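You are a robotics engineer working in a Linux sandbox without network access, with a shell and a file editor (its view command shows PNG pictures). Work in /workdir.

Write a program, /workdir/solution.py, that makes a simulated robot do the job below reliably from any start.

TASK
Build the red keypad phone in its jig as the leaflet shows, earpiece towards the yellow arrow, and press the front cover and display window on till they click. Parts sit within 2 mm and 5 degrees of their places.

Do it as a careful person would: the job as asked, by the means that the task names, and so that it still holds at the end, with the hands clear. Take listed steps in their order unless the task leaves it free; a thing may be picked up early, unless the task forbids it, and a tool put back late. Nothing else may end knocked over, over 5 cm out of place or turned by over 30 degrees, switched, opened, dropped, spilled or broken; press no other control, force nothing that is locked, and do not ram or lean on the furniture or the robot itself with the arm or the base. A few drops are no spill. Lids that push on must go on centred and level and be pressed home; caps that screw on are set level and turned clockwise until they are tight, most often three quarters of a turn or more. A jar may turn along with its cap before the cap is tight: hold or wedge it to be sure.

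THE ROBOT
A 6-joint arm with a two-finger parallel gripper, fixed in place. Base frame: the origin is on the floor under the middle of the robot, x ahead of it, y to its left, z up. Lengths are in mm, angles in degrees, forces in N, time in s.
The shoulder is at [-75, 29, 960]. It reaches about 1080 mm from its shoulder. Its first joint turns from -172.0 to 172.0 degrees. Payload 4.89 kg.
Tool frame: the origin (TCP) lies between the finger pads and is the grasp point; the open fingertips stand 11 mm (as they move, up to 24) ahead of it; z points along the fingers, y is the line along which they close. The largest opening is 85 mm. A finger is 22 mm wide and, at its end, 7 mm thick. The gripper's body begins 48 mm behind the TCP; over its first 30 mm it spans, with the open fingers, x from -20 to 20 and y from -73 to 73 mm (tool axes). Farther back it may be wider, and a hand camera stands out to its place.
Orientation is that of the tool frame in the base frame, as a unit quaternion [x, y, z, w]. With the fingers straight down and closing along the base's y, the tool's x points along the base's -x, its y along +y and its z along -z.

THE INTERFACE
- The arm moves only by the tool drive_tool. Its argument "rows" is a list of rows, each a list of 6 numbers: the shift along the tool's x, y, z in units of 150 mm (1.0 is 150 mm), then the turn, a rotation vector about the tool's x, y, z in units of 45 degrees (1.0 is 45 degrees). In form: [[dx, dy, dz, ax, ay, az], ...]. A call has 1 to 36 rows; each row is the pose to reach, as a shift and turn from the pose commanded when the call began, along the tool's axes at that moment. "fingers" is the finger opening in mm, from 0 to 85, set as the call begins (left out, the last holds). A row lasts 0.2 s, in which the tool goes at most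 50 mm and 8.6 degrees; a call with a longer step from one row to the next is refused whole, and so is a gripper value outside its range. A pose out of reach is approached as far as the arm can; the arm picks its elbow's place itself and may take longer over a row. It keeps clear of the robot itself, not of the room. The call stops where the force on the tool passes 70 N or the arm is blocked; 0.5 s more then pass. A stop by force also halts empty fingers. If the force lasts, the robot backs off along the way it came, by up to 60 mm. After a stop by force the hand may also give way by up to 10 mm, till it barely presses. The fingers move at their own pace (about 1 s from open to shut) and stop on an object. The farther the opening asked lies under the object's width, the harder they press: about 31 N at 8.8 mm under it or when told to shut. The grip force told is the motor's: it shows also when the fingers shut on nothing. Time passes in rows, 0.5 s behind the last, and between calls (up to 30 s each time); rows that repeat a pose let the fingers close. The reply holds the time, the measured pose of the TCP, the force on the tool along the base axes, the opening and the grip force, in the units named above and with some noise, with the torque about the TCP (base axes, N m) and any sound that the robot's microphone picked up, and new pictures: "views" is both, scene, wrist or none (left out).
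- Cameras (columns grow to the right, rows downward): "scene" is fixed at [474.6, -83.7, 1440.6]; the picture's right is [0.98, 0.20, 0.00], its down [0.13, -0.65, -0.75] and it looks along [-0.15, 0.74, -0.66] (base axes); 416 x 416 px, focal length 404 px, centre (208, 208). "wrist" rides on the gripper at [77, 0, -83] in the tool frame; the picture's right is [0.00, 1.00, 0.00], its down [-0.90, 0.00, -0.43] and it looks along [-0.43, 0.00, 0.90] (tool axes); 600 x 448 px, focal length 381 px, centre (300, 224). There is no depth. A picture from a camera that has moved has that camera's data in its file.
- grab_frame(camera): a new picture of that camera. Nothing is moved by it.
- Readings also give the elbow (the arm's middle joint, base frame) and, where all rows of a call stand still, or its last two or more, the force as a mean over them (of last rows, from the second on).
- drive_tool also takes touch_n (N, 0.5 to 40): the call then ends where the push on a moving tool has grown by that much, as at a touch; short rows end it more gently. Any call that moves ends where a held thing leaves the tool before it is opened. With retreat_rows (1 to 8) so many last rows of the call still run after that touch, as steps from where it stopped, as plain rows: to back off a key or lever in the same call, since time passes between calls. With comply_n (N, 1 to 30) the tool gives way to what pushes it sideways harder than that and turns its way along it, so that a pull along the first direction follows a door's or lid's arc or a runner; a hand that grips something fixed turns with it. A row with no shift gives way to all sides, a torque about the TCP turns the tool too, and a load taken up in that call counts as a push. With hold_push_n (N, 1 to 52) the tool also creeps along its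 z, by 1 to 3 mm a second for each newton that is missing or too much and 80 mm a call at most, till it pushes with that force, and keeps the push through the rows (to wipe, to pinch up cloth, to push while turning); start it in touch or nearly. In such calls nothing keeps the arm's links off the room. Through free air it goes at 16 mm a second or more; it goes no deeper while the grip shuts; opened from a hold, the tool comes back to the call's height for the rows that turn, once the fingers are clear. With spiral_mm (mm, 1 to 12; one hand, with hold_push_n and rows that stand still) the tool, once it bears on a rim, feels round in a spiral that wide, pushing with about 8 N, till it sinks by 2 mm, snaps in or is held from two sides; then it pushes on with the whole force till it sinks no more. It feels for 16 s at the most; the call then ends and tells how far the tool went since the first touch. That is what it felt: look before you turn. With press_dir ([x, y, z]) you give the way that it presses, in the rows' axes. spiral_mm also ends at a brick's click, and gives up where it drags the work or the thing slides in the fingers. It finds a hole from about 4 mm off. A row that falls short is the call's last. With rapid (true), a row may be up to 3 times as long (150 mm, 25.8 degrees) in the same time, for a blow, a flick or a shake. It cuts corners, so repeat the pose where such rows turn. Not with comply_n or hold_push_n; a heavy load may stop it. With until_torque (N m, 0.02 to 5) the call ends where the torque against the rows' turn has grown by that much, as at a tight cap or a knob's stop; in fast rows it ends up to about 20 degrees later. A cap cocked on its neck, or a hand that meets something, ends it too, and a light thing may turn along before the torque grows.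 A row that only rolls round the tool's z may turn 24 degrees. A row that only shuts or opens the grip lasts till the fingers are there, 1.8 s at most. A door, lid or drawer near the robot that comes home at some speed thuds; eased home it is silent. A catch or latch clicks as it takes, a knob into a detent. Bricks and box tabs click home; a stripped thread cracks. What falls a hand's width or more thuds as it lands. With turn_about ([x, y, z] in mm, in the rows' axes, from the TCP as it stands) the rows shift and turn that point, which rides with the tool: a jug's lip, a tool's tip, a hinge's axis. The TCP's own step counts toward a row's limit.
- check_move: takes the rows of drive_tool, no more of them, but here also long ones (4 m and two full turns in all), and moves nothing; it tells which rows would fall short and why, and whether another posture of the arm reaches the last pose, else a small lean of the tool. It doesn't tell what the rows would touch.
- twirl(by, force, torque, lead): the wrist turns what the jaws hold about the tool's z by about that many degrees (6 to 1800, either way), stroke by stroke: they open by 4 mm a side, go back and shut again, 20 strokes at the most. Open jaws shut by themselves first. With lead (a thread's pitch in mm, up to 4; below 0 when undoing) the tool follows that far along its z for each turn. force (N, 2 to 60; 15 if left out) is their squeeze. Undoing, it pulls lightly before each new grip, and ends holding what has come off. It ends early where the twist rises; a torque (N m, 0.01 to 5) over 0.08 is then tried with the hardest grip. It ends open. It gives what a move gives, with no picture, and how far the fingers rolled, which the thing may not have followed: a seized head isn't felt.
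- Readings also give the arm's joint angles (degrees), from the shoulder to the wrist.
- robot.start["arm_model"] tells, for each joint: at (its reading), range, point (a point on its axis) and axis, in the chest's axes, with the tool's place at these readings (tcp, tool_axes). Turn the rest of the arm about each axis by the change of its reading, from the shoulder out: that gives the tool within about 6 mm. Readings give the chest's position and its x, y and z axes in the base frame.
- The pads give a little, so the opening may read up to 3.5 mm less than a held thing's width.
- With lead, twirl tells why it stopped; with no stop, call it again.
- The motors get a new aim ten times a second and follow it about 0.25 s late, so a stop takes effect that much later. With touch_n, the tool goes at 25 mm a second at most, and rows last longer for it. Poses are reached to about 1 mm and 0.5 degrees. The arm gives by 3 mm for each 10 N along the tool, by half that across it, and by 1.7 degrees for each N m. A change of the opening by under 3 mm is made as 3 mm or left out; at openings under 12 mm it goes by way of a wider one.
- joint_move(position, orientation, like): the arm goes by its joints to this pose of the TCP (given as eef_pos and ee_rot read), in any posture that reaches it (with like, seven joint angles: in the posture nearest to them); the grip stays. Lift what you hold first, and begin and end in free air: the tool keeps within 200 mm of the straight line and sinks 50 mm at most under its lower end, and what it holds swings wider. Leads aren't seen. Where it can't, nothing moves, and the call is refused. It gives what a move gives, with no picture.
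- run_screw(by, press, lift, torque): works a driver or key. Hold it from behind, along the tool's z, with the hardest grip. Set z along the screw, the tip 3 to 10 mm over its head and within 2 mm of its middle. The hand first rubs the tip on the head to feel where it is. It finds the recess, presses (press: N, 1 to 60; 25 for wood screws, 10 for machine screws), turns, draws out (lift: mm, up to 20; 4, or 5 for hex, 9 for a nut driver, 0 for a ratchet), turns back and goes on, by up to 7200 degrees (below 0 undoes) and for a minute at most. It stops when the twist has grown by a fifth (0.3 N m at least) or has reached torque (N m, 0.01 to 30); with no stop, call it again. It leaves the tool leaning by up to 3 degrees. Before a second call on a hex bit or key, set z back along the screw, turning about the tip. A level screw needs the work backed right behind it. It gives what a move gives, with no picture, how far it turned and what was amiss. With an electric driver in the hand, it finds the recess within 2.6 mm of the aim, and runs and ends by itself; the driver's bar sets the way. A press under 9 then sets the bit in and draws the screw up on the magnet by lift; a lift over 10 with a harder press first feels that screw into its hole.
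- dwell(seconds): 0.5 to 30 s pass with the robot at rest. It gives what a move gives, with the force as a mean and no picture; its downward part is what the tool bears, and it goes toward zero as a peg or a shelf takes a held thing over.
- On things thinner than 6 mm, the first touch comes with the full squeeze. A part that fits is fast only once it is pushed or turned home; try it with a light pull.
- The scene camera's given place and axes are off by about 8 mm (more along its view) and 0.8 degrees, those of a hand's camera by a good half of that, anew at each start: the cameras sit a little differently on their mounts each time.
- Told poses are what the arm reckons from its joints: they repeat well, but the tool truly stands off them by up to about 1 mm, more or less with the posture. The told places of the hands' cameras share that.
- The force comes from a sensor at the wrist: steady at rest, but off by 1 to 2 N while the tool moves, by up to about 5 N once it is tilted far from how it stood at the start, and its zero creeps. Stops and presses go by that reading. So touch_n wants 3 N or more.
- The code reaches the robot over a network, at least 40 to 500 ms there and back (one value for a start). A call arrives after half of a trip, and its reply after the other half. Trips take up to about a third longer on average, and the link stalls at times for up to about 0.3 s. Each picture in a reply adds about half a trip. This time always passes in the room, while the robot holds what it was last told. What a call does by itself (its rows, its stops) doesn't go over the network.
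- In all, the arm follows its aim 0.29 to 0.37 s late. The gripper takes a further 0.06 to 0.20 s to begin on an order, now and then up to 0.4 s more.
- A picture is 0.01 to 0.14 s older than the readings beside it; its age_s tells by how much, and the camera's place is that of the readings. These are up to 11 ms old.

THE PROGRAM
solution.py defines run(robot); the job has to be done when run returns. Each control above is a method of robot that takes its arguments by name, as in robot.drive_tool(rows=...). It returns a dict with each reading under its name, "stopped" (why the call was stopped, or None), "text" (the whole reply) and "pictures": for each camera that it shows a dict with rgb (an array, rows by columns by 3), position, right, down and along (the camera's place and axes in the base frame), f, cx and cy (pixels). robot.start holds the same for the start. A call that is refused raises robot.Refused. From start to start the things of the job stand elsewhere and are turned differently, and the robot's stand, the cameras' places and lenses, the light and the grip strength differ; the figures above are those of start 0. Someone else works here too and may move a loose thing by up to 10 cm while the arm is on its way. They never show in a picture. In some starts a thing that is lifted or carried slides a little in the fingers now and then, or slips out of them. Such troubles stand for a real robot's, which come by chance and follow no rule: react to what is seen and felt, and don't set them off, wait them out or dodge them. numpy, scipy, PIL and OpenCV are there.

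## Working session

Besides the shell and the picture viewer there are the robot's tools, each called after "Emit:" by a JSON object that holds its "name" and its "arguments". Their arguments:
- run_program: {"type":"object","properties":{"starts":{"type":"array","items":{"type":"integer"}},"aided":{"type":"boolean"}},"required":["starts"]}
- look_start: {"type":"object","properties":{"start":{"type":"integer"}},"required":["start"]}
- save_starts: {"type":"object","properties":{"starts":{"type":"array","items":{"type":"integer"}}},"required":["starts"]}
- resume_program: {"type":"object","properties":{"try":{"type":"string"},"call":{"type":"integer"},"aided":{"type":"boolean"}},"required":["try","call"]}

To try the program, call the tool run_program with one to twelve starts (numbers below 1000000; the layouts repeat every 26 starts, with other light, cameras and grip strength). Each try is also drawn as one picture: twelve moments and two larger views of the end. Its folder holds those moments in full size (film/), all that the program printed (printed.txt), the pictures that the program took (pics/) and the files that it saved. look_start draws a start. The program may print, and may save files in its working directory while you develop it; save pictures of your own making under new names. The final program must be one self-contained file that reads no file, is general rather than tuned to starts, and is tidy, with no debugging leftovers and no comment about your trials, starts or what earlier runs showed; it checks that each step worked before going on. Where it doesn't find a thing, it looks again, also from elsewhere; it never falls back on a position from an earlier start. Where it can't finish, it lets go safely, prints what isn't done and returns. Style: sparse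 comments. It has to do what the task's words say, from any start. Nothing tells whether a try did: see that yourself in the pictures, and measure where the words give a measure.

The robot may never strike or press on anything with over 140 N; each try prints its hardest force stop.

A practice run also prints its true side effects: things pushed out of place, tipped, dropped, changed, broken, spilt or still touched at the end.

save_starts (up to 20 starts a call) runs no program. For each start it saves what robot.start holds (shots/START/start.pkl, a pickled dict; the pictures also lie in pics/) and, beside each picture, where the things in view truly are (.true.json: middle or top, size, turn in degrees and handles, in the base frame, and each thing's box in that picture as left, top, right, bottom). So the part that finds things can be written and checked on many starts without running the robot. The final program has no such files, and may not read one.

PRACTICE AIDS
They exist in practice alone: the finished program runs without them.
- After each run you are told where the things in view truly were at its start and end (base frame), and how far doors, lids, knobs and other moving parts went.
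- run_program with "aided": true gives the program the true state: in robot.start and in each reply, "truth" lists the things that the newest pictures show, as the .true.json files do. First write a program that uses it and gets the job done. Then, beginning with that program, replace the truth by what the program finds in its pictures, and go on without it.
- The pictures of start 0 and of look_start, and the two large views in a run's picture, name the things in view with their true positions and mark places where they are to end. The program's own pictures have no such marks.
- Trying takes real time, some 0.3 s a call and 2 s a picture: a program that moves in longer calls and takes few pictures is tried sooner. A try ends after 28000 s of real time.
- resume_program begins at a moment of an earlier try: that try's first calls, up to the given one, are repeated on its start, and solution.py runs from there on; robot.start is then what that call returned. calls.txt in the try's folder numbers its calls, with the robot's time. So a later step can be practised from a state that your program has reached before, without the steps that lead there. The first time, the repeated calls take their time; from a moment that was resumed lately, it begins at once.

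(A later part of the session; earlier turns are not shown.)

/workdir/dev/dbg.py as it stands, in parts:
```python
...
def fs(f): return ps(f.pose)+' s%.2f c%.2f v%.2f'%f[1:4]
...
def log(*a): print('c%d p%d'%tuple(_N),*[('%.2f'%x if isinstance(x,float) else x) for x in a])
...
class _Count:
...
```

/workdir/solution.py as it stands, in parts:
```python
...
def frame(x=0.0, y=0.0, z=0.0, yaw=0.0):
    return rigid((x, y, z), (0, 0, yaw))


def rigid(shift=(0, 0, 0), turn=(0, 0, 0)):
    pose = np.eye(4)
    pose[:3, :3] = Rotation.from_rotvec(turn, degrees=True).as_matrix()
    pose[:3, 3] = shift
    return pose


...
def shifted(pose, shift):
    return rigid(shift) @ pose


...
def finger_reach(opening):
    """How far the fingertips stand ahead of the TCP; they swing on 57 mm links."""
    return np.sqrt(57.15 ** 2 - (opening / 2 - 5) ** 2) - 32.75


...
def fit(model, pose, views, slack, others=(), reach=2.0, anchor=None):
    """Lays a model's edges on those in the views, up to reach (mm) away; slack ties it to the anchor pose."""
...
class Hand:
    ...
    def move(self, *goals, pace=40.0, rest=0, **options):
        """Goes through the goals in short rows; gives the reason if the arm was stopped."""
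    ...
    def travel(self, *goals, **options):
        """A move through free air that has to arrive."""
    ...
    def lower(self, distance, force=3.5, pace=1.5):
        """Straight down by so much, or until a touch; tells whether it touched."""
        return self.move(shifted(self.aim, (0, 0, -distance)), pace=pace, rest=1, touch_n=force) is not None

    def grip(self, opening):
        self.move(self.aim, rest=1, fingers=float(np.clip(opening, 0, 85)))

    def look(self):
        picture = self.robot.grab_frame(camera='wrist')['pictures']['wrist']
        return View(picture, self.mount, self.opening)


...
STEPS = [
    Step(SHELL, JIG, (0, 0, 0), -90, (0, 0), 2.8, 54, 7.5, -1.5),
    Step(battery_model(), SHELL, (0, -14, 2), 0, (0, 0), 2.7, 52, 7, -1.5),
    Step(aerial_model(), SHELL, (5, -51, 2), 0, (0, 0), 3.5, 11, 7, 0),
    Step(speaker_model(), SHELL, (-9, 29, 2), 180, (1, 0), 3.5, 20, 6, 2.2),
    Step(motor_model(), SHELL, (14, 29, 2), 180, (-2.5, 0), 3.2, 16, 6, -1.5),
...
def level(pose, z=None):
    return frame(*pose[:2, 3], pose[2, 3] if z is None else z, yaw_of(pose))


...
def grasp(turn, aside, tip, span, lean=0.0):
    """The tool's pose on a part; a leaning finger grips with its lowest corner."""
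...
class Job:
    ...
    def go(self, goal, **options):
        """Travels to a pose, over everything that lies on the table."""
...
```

View /workdir/runs/008_start0/film.png

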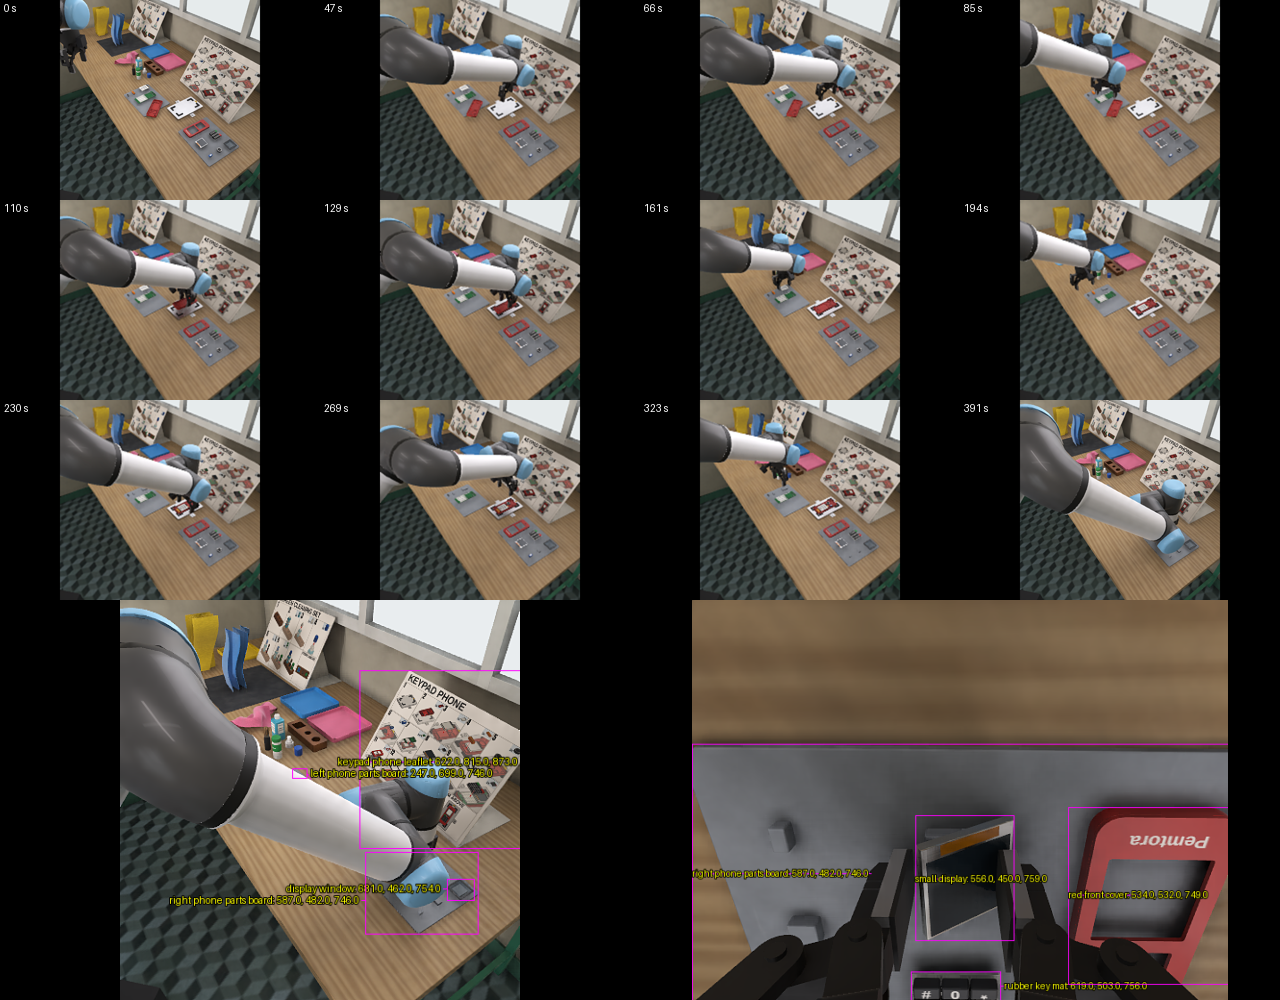

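```bash
cd /workdir; ls runs/008_start0/film runs/008_start0/pics | tail -40 | tr '\n' ' '; python - <<'EOF'
import cv2,glob,numpy as np
f=sorted(glob.glob('runs/008_start0/pics/*wrist.png'))
ims=[cv2.imread(x) for x in f[-3:]]+[cv2.imread(sorted(glob.glob('runs/008_start0/film/*wrist*.png'))[-1])]
print([i.shape for i in ims])
ims=[cv2.resize(cv2.resize(i,(600,448))[130:400,170:430],None,fx=3,fy=3,interpolation=cv2.INTER_CUBIC) for i in ims]
cv2.imwrite('pics/a.png',np.vstack([np.hstack(ims[:2]),np.hstack(ims[2:])]))
EOF
```

```text
165_wrist.json 165_wrist.png 169_wrist.json 169_wrist.png 172_wrist.json 172_wrist.png 174_wrist.json 174_wrist.png 177_wrist.json 177_wrist.png 179_wrist.json 179_wrist.png 184_wrist.json 184_wrist.png 186_wrist.json 186_wrist.png 189_wrist.json 189_wrist.png 191_wrist.json 191_wrist.png 193_wrist.json 193_wrist.png 197_wrist.json 197_wrist.png 201_wrist.json 201_wrist.png 203_wrist.json 203_wrist.png 205_wrist.json 205_wrist.png 209_wrist.json 209_wrist.png 211_wrist.json 211_wrist.png 214_wrist.json 214_wrist.png 216_wrist.json 216_wrist.png 218_wrist.json 218_wrist.png Traceback (most recent call last):
  File "<stdin>", line 3, in <module>
IndexError: list index out of range
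```

View /workdir/pics/a.png

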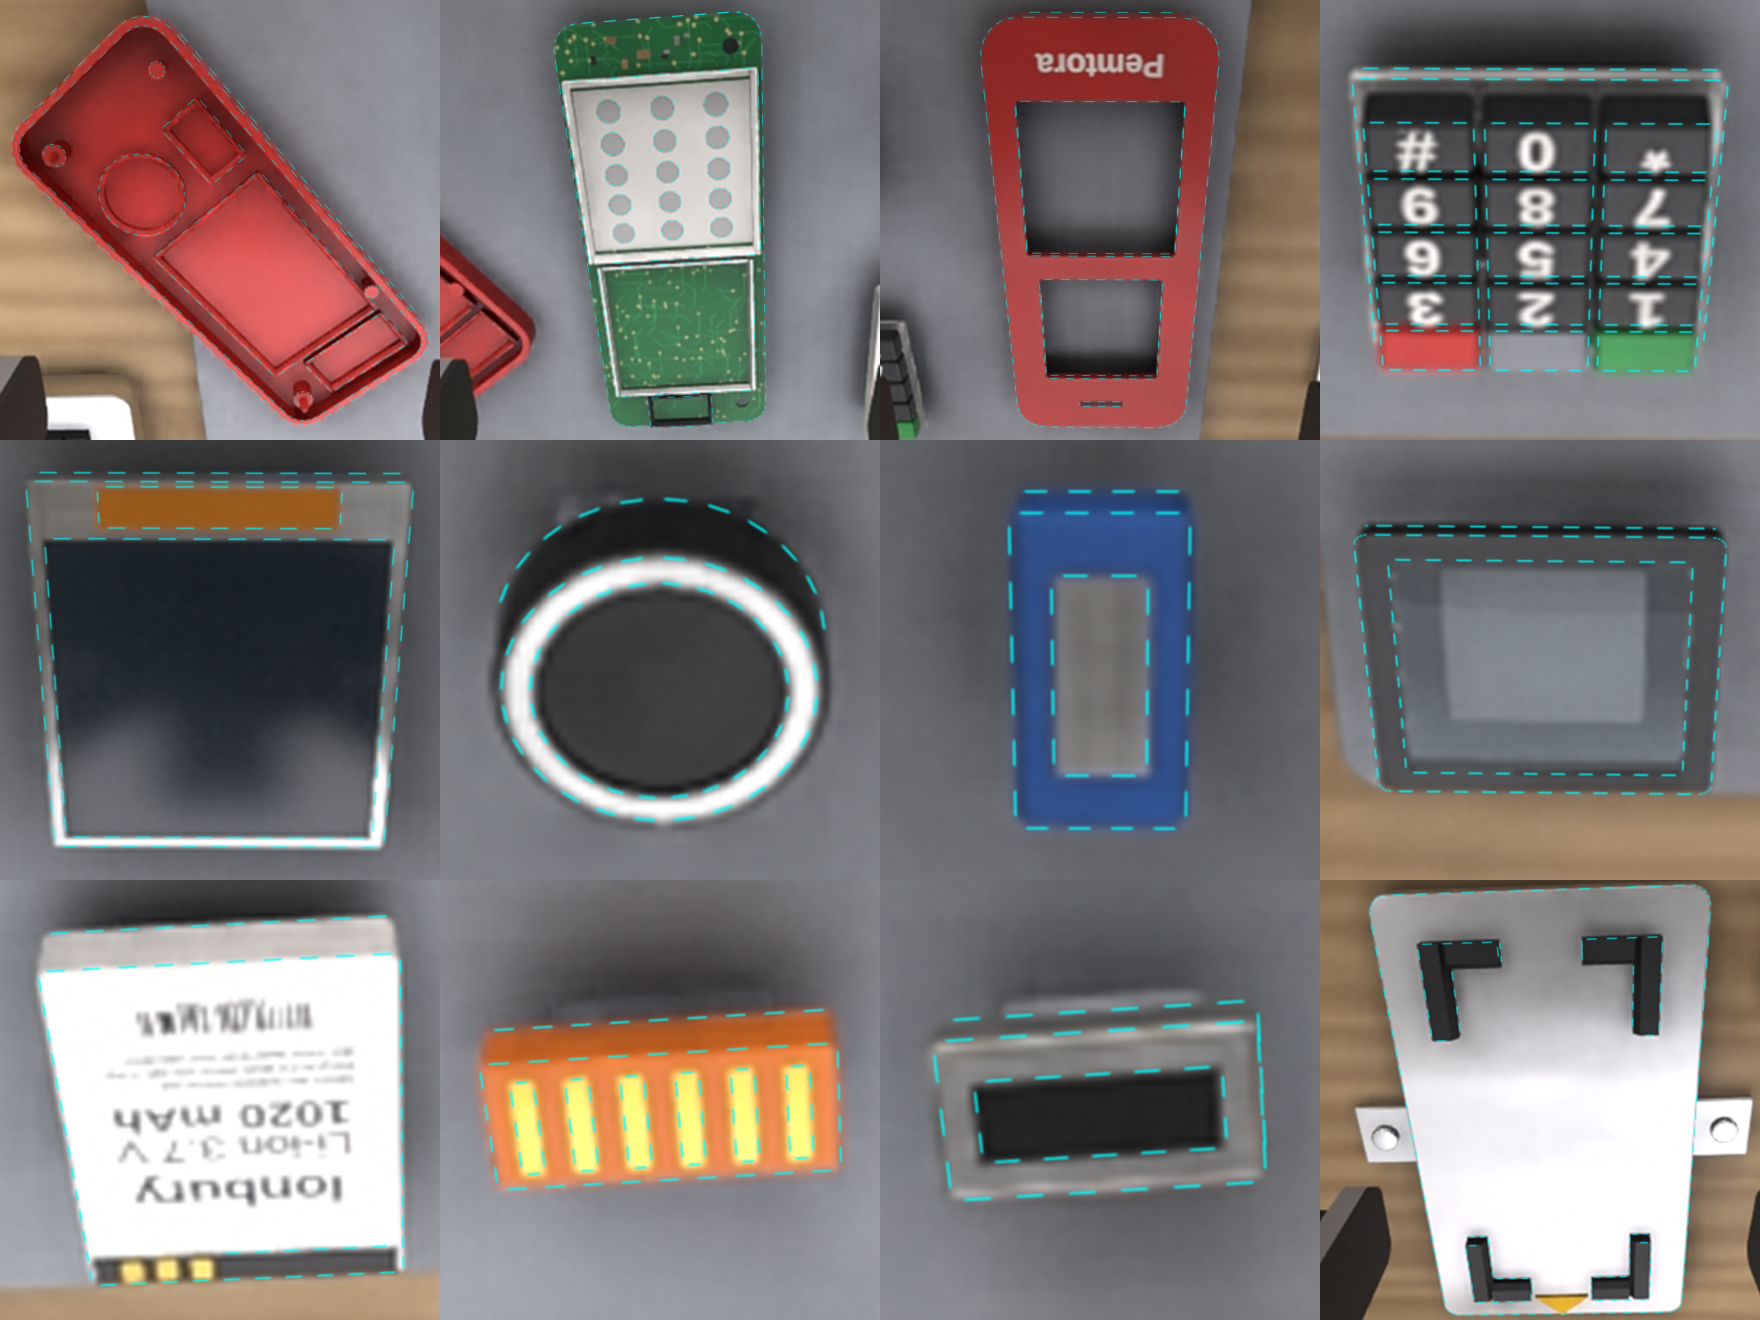

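```bash
cd /workdir; ls runs/008_start0/film runs/008_start0; tail -5 runs/008_start0/calls.txt; python - <<'EOF'
import cv2,glob,numpy as np
f=sorted(glob.glob('runs/008_start0/pics/*wrist.png'))
film=cv2.imread('runs/008_start0/film.png');print(film.shape)
g=sorted(glob.glob('runs/008_start0/film/*.png'))
ims=[cv2.imread(x) for x in f[-2:]]+[cv2.imread(g[-1])]
print([i.shape for i in ims])
ims=[cv2.resize(cv2.resize(i,(600,448))[170:420,170:430],None,fx=2.4,fy=2.4,interpolation=cv2.INTER_CUBIC) for i in ims]
cv2.imwrite('pics/a.png',np.hstack(ims))
EOF
```

```text
runs/008_start0:
calls.txt
film
film.png
pics
printed.txt
solution.py
widths.pkl

runs/008_start0/film:
00_0s.png
01_47s.png
02_66s.png
03_85s.png
04_110s.png
05_129s.png
06_161s.png
07_194s.png
08_230s.png
09_269s.png
10_323s.png
11_391s.png
186 384.9 s drive_tool
187 385.3 s grab_frame
188 386.7 s drive_tool
189 388.9 s drive_tool
190 390.8 s drive_tool
(1000, 1280, 3)
[(448, 600, 3), (448, 600, 3), (400, 640, 3)]
```

View /workdir/pics/a.png

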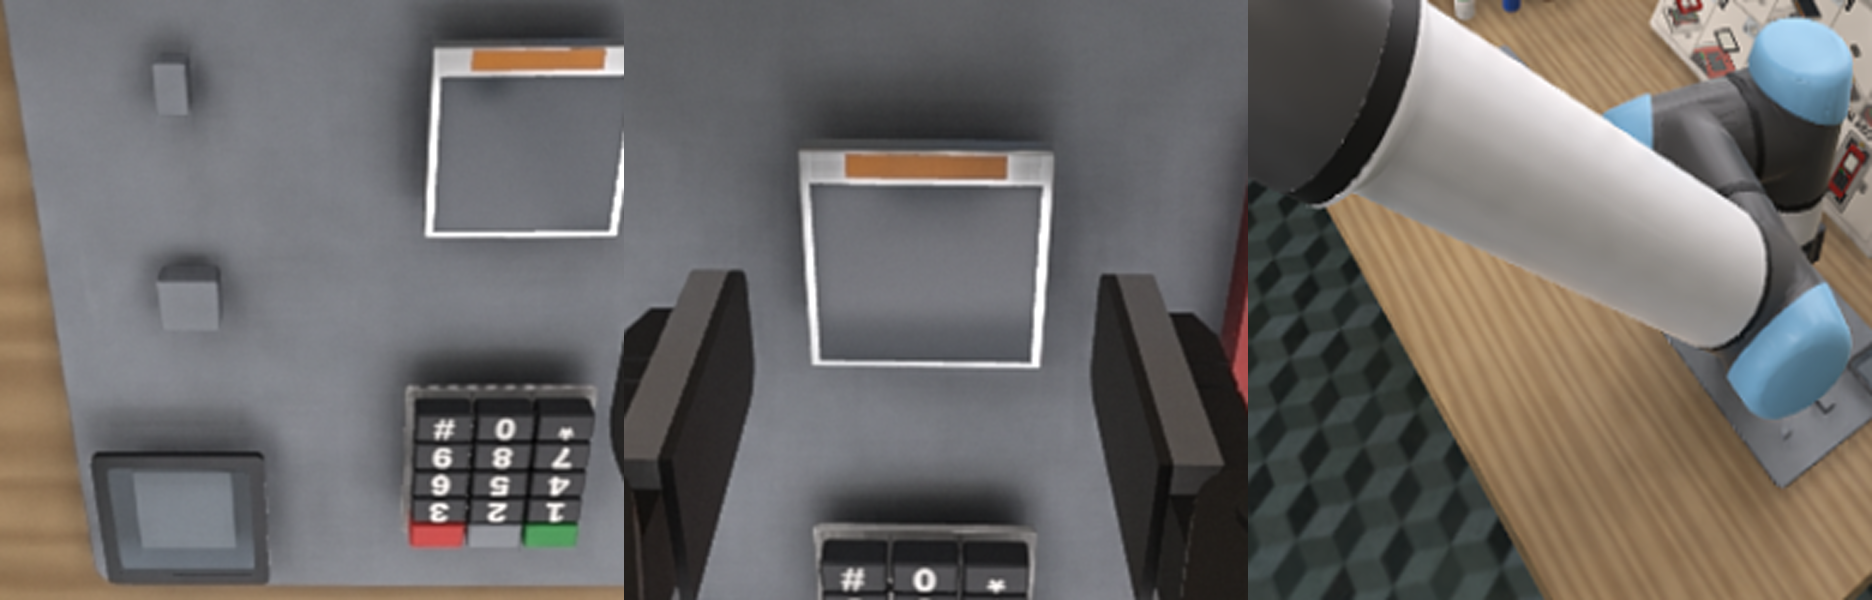

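```bash
cd /workdir; cat > dev/x1.py <<'EOF'
def run(robot):
    robot=_Count(robot)
    st=_pk.load(open('/workdir/shots/0/start.pkl','rb'))
    robot.start=dict(robot.start); robot.start['arm_model']=st['arm_model']; robot.start.setdefault('chest position',st['chest position'])
    job=Job(robot);h=job.hand
    h.mount=rigid((2.35,-2.78,-3.41),(0.24,-0.26,-0.29)); job.jig=frame(466.16,664.57,750.95,-45.21)
    step=STEPS[6];m=step.model
    pose=frame(558.08,446.48,750.95,-47)
    # feel the top
    T=pose@grasp(-90,(0,0),4,11)
    h.travel(shifted(T,(0,0,12)),fingers=10,rest=4); h.lower(14,force=3,pace=.7)
    log('top',h.pose[2,3]-finger_reach(h.opening)-pose[2,3])
    h.travel(shifted(T,(0,0,12)))
    for tip in (0,.6,1.2,1.8,2.4,3.0):
        g=grasp(-90,(0,0),tip,38)
        h.travel(shifted(pose@g,(0,0,10)),fingers=49,rest=2)
        h.lower(10,pace=2.5)
        h.grip(41); h.grip(34)
        v=h.look();seen=fit(m,pose,[v],(2,2,.5,5,5,3),reach=3)
        log('tip',tip,'true',v.tool[2,3]-finger_reach(h.opening)-pose[2,3],h.opening,h.reading['grip_force'],h.reading['ft_force'],fs(seen))
        if h.opening<36: return
        h.grip(44)
        pose=level(seen.pose,750.95)
EOF
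cat dev/p[1-9]_*.py dev/dbg.py dev/x1.py > solution.py; grep -n "" runs/008_start0/calls.txt | sed -n 183,187p
```

```text
183:183 379.9 s grab_frame
184:184 382.1 s drive_tool
185:185 382.4 s grab_frame
186:186 384.9 s drive_tool
187:187 385.3 s grab_frame
```

Emit:
{"name": "resume_program", "arguments": {"try": "runs/008_start0", "call": 186}}

```text
start 0: the program ran to its end; ended at 434 s after 28 calls; force stops 0; side effects: kp display is still touched; picture: runs/009_start0/film.png
truly, at the start (base frame, mm): red back shell middle [310.0, 631.0, 751.0], turned 174.0 degrees; small white battery middle [214.0, 782.0, 755.0], turned -42.0 degrees; round loudspeaker middle [634.0, 424.0, 755.0], turned -47.0 degrees; orange aerial block middle [164.0, 727.0, 755.0], turned -42.0 degrees; blue shaker motor middle [598.0, 390.0, 755.0], turned -47.0 degrees; long green circuit board middle [241.0, 703.0, 754.0], turned -42.0 degrees; small display middle [559.0, 447.0, 754.0], turned -47.0 degrees; silver earpiece middle [140.0, 701.0, 754.0], turned -42.0 degrees; rubber key mat middle [619.0, 503.0, 756.0], turned -47.0 degrees; red front cover middle [534.0, 532.0, 749.0], turned -47.0 degrees; display window middle [681.0, 462.0, 754.0], turned -47.0 degrees; left phone parts board middle [247.0, 699.0, 746.0], turned -42.0 degrees
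truly, at the end (base frame, mm): small display middle [562.0, 444.0, 761.0], turned -51.0 degrees; rubber key mat middle [619.0, 504.0, 756.0], turned -47.0 degrees; red front cover middle [534.0, 532.0, 749.0], turned -47.0 degrees; display window middle [681.0, 462.0, 754.0], turned -47.0 degrees; right phone parts board middle [586.0, 483.0, 746.0], turned -47.0 degrees; keypad phone leaflet middle [622.0, 815.0, 873.0], turned -49.0 degrees
c3 p0   stop: stopped in row 3: the force on the tool changed by as much a [ 558.20  446.80  779.40 |  0.13 -0.32 -137.29] [-0.1, -0.1, 1.1]
c3 p0 top 4.05
c9 p1 tip 0 true 1.53 38.10 18.90 [-0.5, 0.1, 0.1] [ 557.85  446.74  751.08 | -0.16  0.04  -47.39] s0.75 c0.66 v0.85
c11 p1   resync [-0.09 -0.28 -0.97 -0.12  0.32  0.41]
c16 p2 tip 0.60 true 0.61 38.10 17.50 [0.0, 0.0, 0.3] [ 557.58  447.53  750.92 | -0.13  0.36  -47.49] s0.77 c0.62 v0.85
c22 p3 tip 1.20 true 1.34 38.10 17.40 [-0.1, -0.5, 0.2] [ 556.73  447.74  751.06 | -0.18 -0.13  -47.51] s0.75 c0.59 v0.85
c28 p4 tip 1.80 true 1.59 34.80 0.70 [-0.2, -0.2, 0.0] [ 559.19  449.17  750.60 | -3.02  6.39  -45.36] s0.18 c0.46 v0.74
```

```bash
cd /workdir; cat > dev/x1.py <<'EOF'
def run(robot):
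    robot=_Count(robot)
    st=_pk.load(open('/workdir/shots/0/start.pkl','rb'))
    robot.start=dict(robot.start); robot.start['arm_model']=st['arm_model']; robot.start.setdefault('chest position',st['chest position'])
    job=Job(robot);h=job.hand
    h.mount=rigid((2.35,-2.78,-3.41),(0.24,-0.26,-0.29)); job.jig=frame(466.16,664.57,750.95,-45.21)
    step=STEPS[6];m=step.model
    pose=frame(558.08,446.48,750.95,-47)
    for tip in (1,1,1.8,1.8,1.8,2.6,2.6,2.6,3.2,3.2):
        g=grasp(-90,(0,0),tip,38)
        h.travel(shifted(pose@g,(0,0,6)),fingers=47,rest=2)
        h.lower(6,pace=2.5)
        h.grip(40); a=h.opening; h.grip(36.3)
        log('tip',tip,'true',h.pose[2,3]-finger_reach(h.opening)-pose[2,3],a,h.opening,h.reading['grip_force'],h.reading['ft_force'],h.reading['torque'])
        h.move(shifted(h.aim,(0,0,5)),pace=3)
        v=h.look();seen=fit(m,shifted(pose,(0,0,5)),[v],(2,2,2,5,5,3),reach=3)
        log('   up',h.opening,h.reading['grip_force'],fs(seen))
        h.move(shifted(h.aim,(0,0,-5)),pace=3)
        h.grip(44)
        if seen.support<.4: return
        pose=level(seen.pose,750.95)
EOF
cat dev/p[1-9]_*.py dev/dbg.py dev/x1.py > solution.py; python - <<'EOF'
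import cv2,glob,numpy as np
f=sorted(glob.glob('runs/009_start0/pics/*wrist.png'))
ims=[cv2.imread(x) for x in f[-2:]]
ims=[cv2.resize(i[250:440,200:400],None,fx=4,fy=4,interpolation=cv2.INTER_CUBIC) for i in ims]
cv2.imwrite('pics/a.png',np.hstack(ims))
EOF
```

```text
(no output)
```

Emit:
{"name": "resume_program", "arguments": {"try": "runs/008_start0", "call": 186}}

```text
start 0: the program ran to its end; ended at 454 s after 48 calls; force stops 0; side effects: none; picture: runs/010_start0/film.png
truly, at the start (base frame, mm): red back shell middle [310.0, 631.0, 751.0], turned 174.0 degrees; small white battery middle [214.0, 782.0, 755.0], turned -42.0 degrees; round loudspeaker middle [634.0, 424.0, 755.0], turned -47.0 degrees; orange aerial block middle [164.0, 727.0, 755.0], turned -42.0 degrees; blue shaker motor middle [598.0, 390.0, 755.0], turned -47.0 degrees; long green circuit board middle [241.0, 703.0, 754.0], turned -42.0 degrees; small display middle [559.0, 447.0, 754.0], turned -47.0 degrees; silver earpiece middle [140.0, 701.0, 754.0], turned -42.0 degrees; rubber key mat middle [619.0, 503.0, 756.0], turned -47.0 degrees; red front cover middle [534.0, 532.0, 749.0], turned -47.0 degrees; display window middle [681.0, 462.0, 754.0], turned -47.0 degrees; left phone parts board middle [247.0, 699.0, 746.0], turned -42.0 degrees
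truly, at the end (base frame, mm): small display middle [572.0, 432.0, 752.0], turned -47.0 degrees; rubber key mat middle [619.0, 503.0, 756.0], turned -47.0 degrees; red front cover middle [534.0, 531.0, 749.0], turned -47.0 degrees; display window middle [682.0, 461.0, 754.0], turned -47.0 degrees; right phone parts board middle [587.0, 482.0, 746.0], turned -47.0 degrees; keypad phone leaflet middle [622.0, 815.0, 873.0], turned -49.0 degrees; left phone parts board middle [247.0, 699.0, 746.0], turned -42.0 degrees
c4 p0 tip 1 true 1.50 40.00 38.10 16.40 [0.3, 0.2, 0.2] [-0.05, 0.03, 0.0]
c6 p1    up 38.10 17.10 [ 557.89  446.57  755.97 | -0.03  0.30  -47.55] s0.77 c0.59 v0.85
c12 p1 tip 1 true 1.60 40.00 38.10 17.00 [-0.3, -0.1, 0.4] [0.01, -0.04, 0.01]
c14 p2    up 38.10 17.20 [ 557.85  446.68  755.86 |  0.09  0.12  -47.77] s0.77 c0.49 v0.85
c20 p2   stop: stopped in row 2: the held thing left the tool; the commande [ 557.50  446.40  775.60 |  0.08 -0.21 -137.80] [-0.2, -0.1, -0.2]
c20 p2 tip 1.80 true 1.78 40.50 36.30 0.10 [-0.2, -0.1, -0.2] [0.02, -0.01, -0.01]
c22 p3    up 36.30 0.10 [ 557.39  445.33  753.07 | -1.36  0.97  -48.24] s0.49 c0.38 v0.84
c28 p3 tip 1.80 true 1.78 40.50 36.30 0.00 [-0.1, 0.2, 0.4] [-0.03, -0.04, 0.01]
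c30 p4    up 36.30 0.00 [ 557.66  444.88  753.73 | -1.98 -0.66  -51.29] s0.47 c0.36 v0.79
c36 p4 tip 1.80 true 1.58 40.50 36.30 0.00 [0.1, -0.1, -0.3] [0.01, -0.03, 0.01]
c38 p5    up 36.30 0.10 [ 558.14  444.84  754.41 | -2.25  1.26  -51.43] s0.44 c0.37 v0.82
c44 p5 tip 2.60 true 2.38 40.50 36.30 0.10 [-0.3, -0.3, 0.4] [0.04, -0.05, 0.0]
c46 p6    up 36.30 0.10 [ 558.01  444.33  756.29 | -2.78  9.60  -51.28] s0.32 c0.44 v0.84
```

View /workdir/pics/a.png

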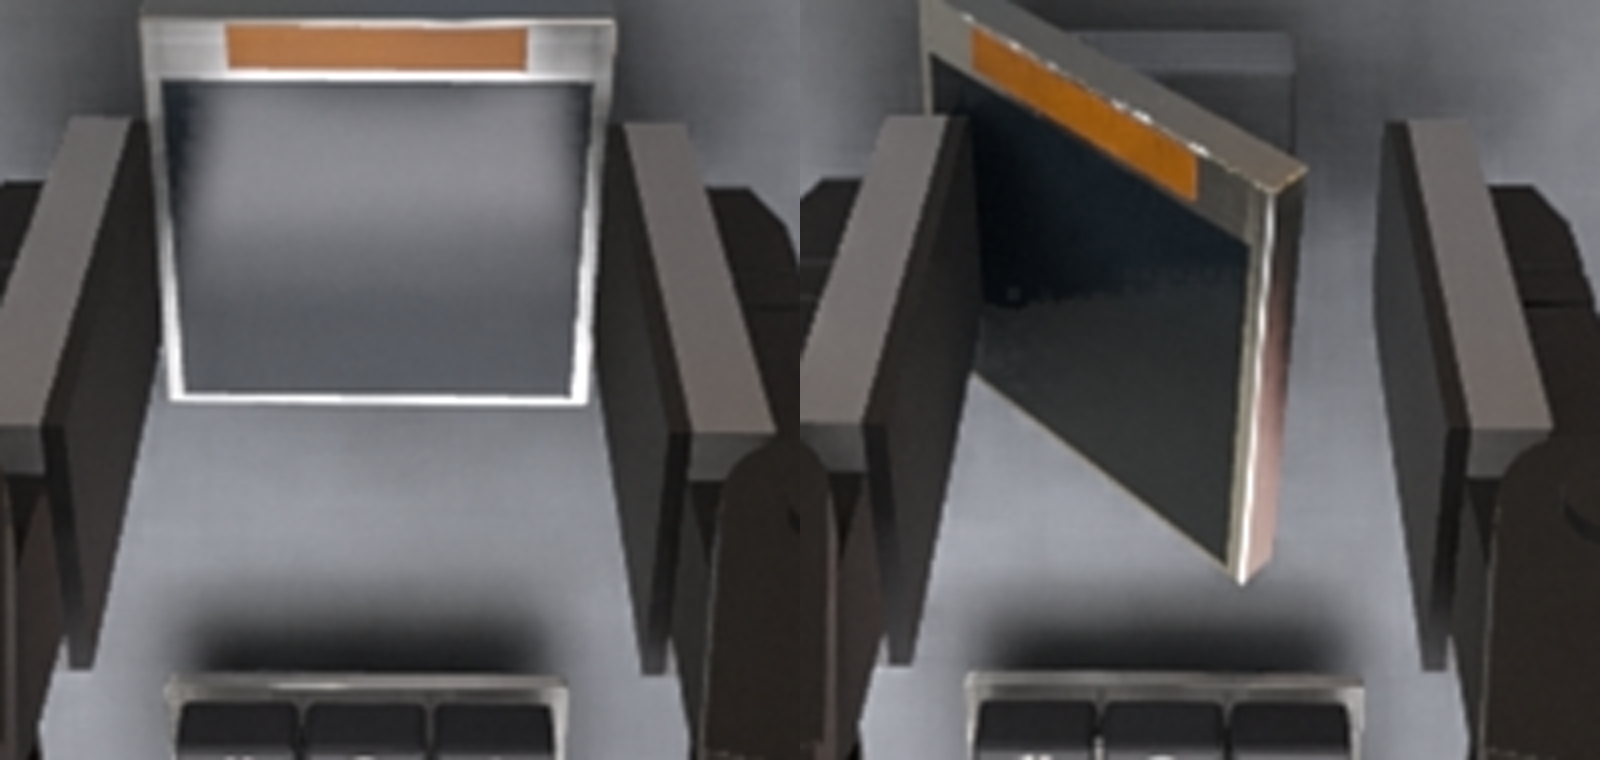

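```bash
cd /workdir; cat > dev/x1.py <<'EOF'
def run(robot):
    robot=_Count(robot)
    st=_pk.load(open('/workdir/shots/0/start.pkl','rb'))
    robot.start=dict(robot.start); robot.start['arm_model']=st['arm_model']; robot.start.setdefault('chest position',st['chest position'])
    job=Job(robot);h=job.hand
    h.mount=rigid((2.35,-2.78,-3.41),(0.24,-0.26,-0.29)); job.jig=frame(466.16,664.57,750.95,-45.21)
    for i,(x,y,yaw),tips in [(1,(214,781.9,-42.7),(1,2,3,4)),(2,(163.1,726.4,-42.6),(2,3,4,5)),(7,(139.5,701,-42.6),(0,1,2,3)),(5,(240.8,703.2,-42.7),(-2,-1,0,1)),
        (3,(633.7,424.2,-47),(2,3,4,5)),(4,(597.2,390,-47),(2,3,4,5)),(8,(618.7,502.7,-47),(2.5,3.5,4.5,5.5)),(10,(680.8,461.6,-47),(-1,0,1,2)),(6,(558.08,446.48,-47),(-1,0,1,1,1))]:
        step=STEPS[i];m=step.model;pose=frame(x,y,750.95,yaw);log('==',m.name)
        job.go(shifted(pose@grasp(step.turn,step.aside,0,step.span),(0,0,16)),fingers=step.span+9,rest=2)
        seen=fit(m,pose,[h.look()],(2,2,.1,.3,.3,3),reach=3);pose=level(seen.pose,750.95);log(fs(seen))
        for tip in tips:
            g=grasp(step.turn,step.aside,tip,step.span)
            h.travel(shifted(pose@g,(0,0,3)),pose@g,fingers=step.span+7,rest=1,pace=3)
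            h.grip(step.span-2.5)
            t=h.pose[2,3]-finger_reach(h.opening)-pose[2,3];a=(h.opening,h.reading['grip_force'])
            s=h.move(shifted(h.aim,(0,0,3)),pace=3,rest=18)
            log('tip %.1f true %.2f depth %.2f'%(tip,t,m.size[2]-t),a,h.opening,h.reading['grip_force'],s)
            bad=h.reading['grip_force']<5
            if not bad: h.move(shifted(h.aim,(0,0,-3)),pace=3)
            h.grip(step.span+7)
            if bad: break
        h.travel(shifted(h.aim,(0,0,25)))
EOF
cat dev/p[1-9]_*.py dev/dbg.py dev/x1.py > solution.py
```

```text
(no output)
```

Emit:
{"name": "resume_program", "arguments": {"try": "runs/008_start0", "call": 21}}

```text
start 0: the program ran to its end; ended at 461 s after 170 calls; force stops 0; side effects: none; picture: runs/011_start0/film.png
truly, at the start (base frame, mm): red back shell middle [310.0, 631.0, 751.0], turned 174.0 degrees; small white battery middle [214.0, 782.0, 755.0], turned -42.0 degrees; round loudspeaker middle [634.0, 424.0, 755.0], turned -47.0 degrees; orange aerial block middle [164.0, 727.0, 755.0], turned -42.0 degrees; blue shaker motor middle [598.0, 390.0, 755.0], turned -47.0 degrees; long green circuit board middle [241.0, 703.0, 754.0], turned -42.0 degrees; small display middle [559.0, 447.0, 754.0], turned -47.0 degrees; silver earpiece middle [140.0, 701.0, 754.0], turned -42.0 degrees; rubber key mat middle [619.0, 503.0, 756.0], turned -47.0 degrees; red front cover middle [534.0, 532.0, 749.0], turned -47.0 degrees; display window middle [681.0, 462.0, 754.0], turned -47.0 degrees; left phone parts board middle [247.0, 699.0, 746.0], turned -42.0 degrees
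truly, at the end (base frame, mm): round loudspeaker middle [635.0, 425.0, 755.0], turned -47.0 degrees; blue shaker motor middle [598.0, 391.0, 755.0], turned -47.0 degrees; small display middle [559.0, 446.0, 754.0], turned -47.0 degrees; rubber key mat middle [619.0, 504.0, 756.0], turned -47.0 degrees; red front cover middle [534.0, 532.0, 749.0], turned -47.0 degrees; display window middle [681.0, 462.0, 754.0], turned -47.0 degrees; right phone parts board middle [587.0, 482.0, 746.0], turned -47.0 degrees; keypad phone leaflet middle [622.0, 815.0, 873.0], turned -49.0 degrees
6.64  750.95 | -0.01 -0.00  -42.72] s0.64 c0.63 v1.00
c22 p2 tip 2.0 true 2.25 depth 3.15 (10.8, 17.6) 10.80 17.70 None
c27 p2 tip 3.0 true 5.16 depth 0.24 (8.4, 0.4) 8.40 0.00 None
c29 p2 == earpiece
c31 p3 [ 139.75  700.69  750.94 |  0.01  0.01  -42.88] s0.71 c0.99 v1.00
c34 p3 tip 0.0 true 0.13 depth 3.87 (16.1, 17.5) 16.10 18.20 None
c39 p3 tip 1.0 true 1.53 depth 2.47 (16.1, 17.4) 16.10 16.80 None
c44 p3 tip 2.0 true 2.67 depth 1.33 (13.2, 0.5) 13.20 0.10 None
c46 p3 == circuit board
c48 p4 [ 241.03  703.29  750.97 | -0.13  0.02  -42.66] s0.68 c0.73 v0.99
c51 p4 tip -2.0 true -1.70 depth 5.70 (48.0, 16.7) 48.00 16.80 None
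c56 p4 tip -1.0 true -0.50 depth 4.50 (48.0, 17.7) 48.00 17.20 None
c61 p4 tip 0.0 true 1.03 depth 2.97 (46.4, 3.2) 46.40 3.40 None
c63 p4 == loudspeaker
c65 p5 [ 633.60  424.43  750.96 | -0.02 -0.08  -47.00] s0.76 c0.93 v1.00
c68 p5 tip 2.0 true 1.75 depth 3.65 (19.6, 17.3) 19.60 17.20 None
c73 p5 tip 3.0 true 3.15 depth 2.25 (19.6, 17.3) 19.60 17.20 None
c78 p5 tip 4.0 true 4.96 depth 0.44 (17.2, 0.6) 17.20 0.00 None
c80 p5 == shaker motor
c82 p6 [ 597.10  390.12  750.94 | -0.00  0.01  -47.39] s0.67 c0.83 v1.00
c85 p6 tip 2.0 true 2.03 depth 3.37 (16.1, 18.5) 16.10 17.90 None
c90 p6 tip 3.0 true 2.33 depth 3.07 (16.1, 17.7) 16.10 17.80 None
c95 p6 tip 4.0 true 5.17 depth 0.23 (13.2, 0.3) 13.20 0.10 None
c97 p6 == key mat
c99 p7 [ 618.50  503.03  750.92 | -0.38  0.21  -47.05] s0.59 c0.89 v0.95
c102 p7 tip 2.5 true 2.88 depth 4.72 (38.7, 7.0) 38.70 7.00 None
c107 p7 tip 3.5 true 3.68 depth 3.92 (38.7, 8.2) 38.70 9.00 None
c112 p7 tip 4.5 true 4.48 depth 3.12 (38.7, 9.2) 38.70 9.20 None
c117 p7 tip 5.5 true 5.86 depth 1.74 (38.5, 6.2) 38.50 6.30 None
c120 p7 == display window
c122 p8 [ 681.19  461.75  751.03 |  0.28  0.04  -47.15] s0.58 c1.00 v1.00
c125 p8 tip -1.0 true -1.25 depth 4.25 (40.0, 17.5) 40.00 18.30 None
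c130 p8 tip 0.0 true -0.45 depth 3.45 (40.0, 17.1) 40.00 16.60 None
c135 p8 tip 1.0 true 0.85 depth 2.15 (40.0, 17.7) 40.00 17.40 None
c140 p8 tip 2.0 true 2.54 depth 0.46 (37.6, 0.4) 37.20 0.00 None
c142 p8 == display
c144 p9 [ 558.16  446.40  750.93 | -0.05 -0.02  -47.01] s0.77 c0.52 v1.00
c147 p9 tip -1.0 true -0.60 depth 4.60 (38.1, 17.0) 38.10 17.70 None
c152 p9 tip 0.0 true 0.30 depth 3.70 (38.1, 16.8) 38.10 17.30 None
c157 p9 tip 1.0 true 1.30 depth 2.70 (38.1, 17.4) 38.10 17.00 None
c162 p9 tip 1.0 true 1.30 depth 2.70 (38.1, 17.0) 38.10 17.10 None
c167 p9 tip 1.0 true 1.20 depth 2.80 (38.1, 17.2) 38.10 16.80 None
```

```bash
cd /workdir; cut -c1-170 runs/011_start0/printed.txt
```

```text
c0 p0 == battery
c2 p1 [ 214.00  781.76  750.84 | -0.03 -0.08  -42.71] s0.76 c0.96 v1.00
c5 p1 tip 1.0 true 1.13 depth 4.27 (51.9, 17.9) 51.90 17.30 None
c10 p1 tip 2.0 true 2.53 depth 2.87 (51.9, 16.6) 51.90 16.70 None
c15 p1 tip 3.0 true 4.97 depth 0.43 (49.5, 1.1) 49.30 0.10 None
c17 p1 == aerial block
c19 p2 [ 163.38  726.64  750.95 | -0.01 -0.00  -42.72] s0.64 c0.63 v1.00
c22 p2 tip 2.0 true 2.25 depth 3.15 (10.8, 17.6) 10.80 17.70 None
c27 p2 tip 3.0 true 5.16 depth 0.24 (8.4, 0.4) 8.40 0.00 None
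c29 p2 == earpiece
c31 p3 [ 139.75  700.69  750.94 |  0.01  0.01  -42.88] s0.71 c0.99 v1.00
c34 p3 tip 0.0 true 0.13 depth 3.87 (16.1, 17.5) 16.10 18.20 None
c39 p3 tip 1.0 true 1.53 depth 2.47 (16.1, 17.4) 16.10 16.80 None
c44 p3 tip 2.0 true 2.67 depth 1.33 (13.2, 0.5) 13.20 0.10 None
c46 p3 == circuit board
c48 p4 [ 241.03  703.29  750.97 | -0.13  0.02  -42.66] s0.68 c0.73 v0.99
c51 p4 tip -2.0 true -1.70 depth 5.70 (48.0, 16.7) 48.00 16.80 None
c56 p4 tip -1.0 true -0.50 depth 4.50 (48.0, 17.7) 48.00 17.20 None
c61 p4 tip 0.0 true 1.03 depth 2.97 (46.4, 3.2) 46.40 3.40 None
c63 p4 == loudspeaker
c65 p5 [ 633.60  424.43  750.96 | -0.02 -0.08  -47.00] s0.76 c0.93 v1.00
c68 p5 tip 2.0 true 1.75 depth 3.65 (19.6, 17.3) 19.60 17.20 None
c73 p5 tip 3.0 true 3.15 depth 2.25 (19.6, 17.3) 19.60 17.20 None
c78 p5 tip 4.0 true 4.96 depth 0.44 (17.2, 0.6) 17.20 0.00 None
c80 p5 == shaker motor
c82 p6 [ 597.10  390.12  750.94 | -0.00  0.01  -47.39] s0.67 c0.83 v1.00
c85 p6 tip 2.0 true 2.03 depth 3.37 (16.1, 18.5) 16.10 17.90 None
c90 p6 tip 3.0 true 2.33 depth 3.07 (16.1, 17.7) 16.10 17.80 None
c95 p6 tip 4.0 true 5.17 depth 0.23 (13.2, 0.3) 13.20 0.10 None
c97 p6 == key mat
c99 p7 [ 618.50  503.03  750.92 | -0.38  0.21  -47.05] s0.59 c0.89 v0.95
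c102 p7 tip 2.5 true 2.88 depth 4.72 (38.7, 7.0) 38.70 7.00 None
c107 p7 tip 3.5 true 3.68 depth 3.92 (38.7, 8.2) 38.70 9.00 None
c112 p7 tip 4.5 true 4.48 depth 3.12 (38.7, 9.2) 38.70 9.20 None
c117 p7 tip 5.5 true 5.86 depth 1.74 (38.5, 6.2) 38.50 6.30 None
c120 p7 == display window
c122 p8 [ 681.19  461.75  751.03 |  0.28  0.04  -47.15] s0.58 c1.00 v1.00
c125 p8 tip -1.0 true -1.25 depth 4.25 (40.0, 17.5) 40.00 18.30 None
c130 p8 tip 0.0 true -0.45 depth 3.45 (40.0, 17.1) 40.00 16.60 None
c135 p8 tip 1.0 true 0.85 depth 2.15 (40.0, 17.7) 40.00 17.40 None
c140 p8 tip 2.0 true 2.54 depth 0.46 (37.6, 0.4) 37.20 0.00 None
c142 p8 == display
c144 p9 [ 558.16  446.40  750.93 | -0.05 -0.02  -47.01] s0.77 c0.52 v1.00
c147 p9 tip -1.0 true -0.60 depth 4.60 (38.1, 17.0) 38.10 17.70 None
c152 p9 tip 0.0 true 0.30 depth 3.70 (38.1, 16.8) 38.10 17.30 None
c157 p9 tip 1.0 true 1.30 depth 2.70 (38.1, 17.4) 38.10 17.00 None
c162 p9 tip 1.0 true 1.30 depth 2.70 (38.1, 17.0) 38.10 17.10 None
c167 p9 tip 1.0 true 1.20 depth 2.80 (38.1, 17.2) 38.10 16.80 None
```

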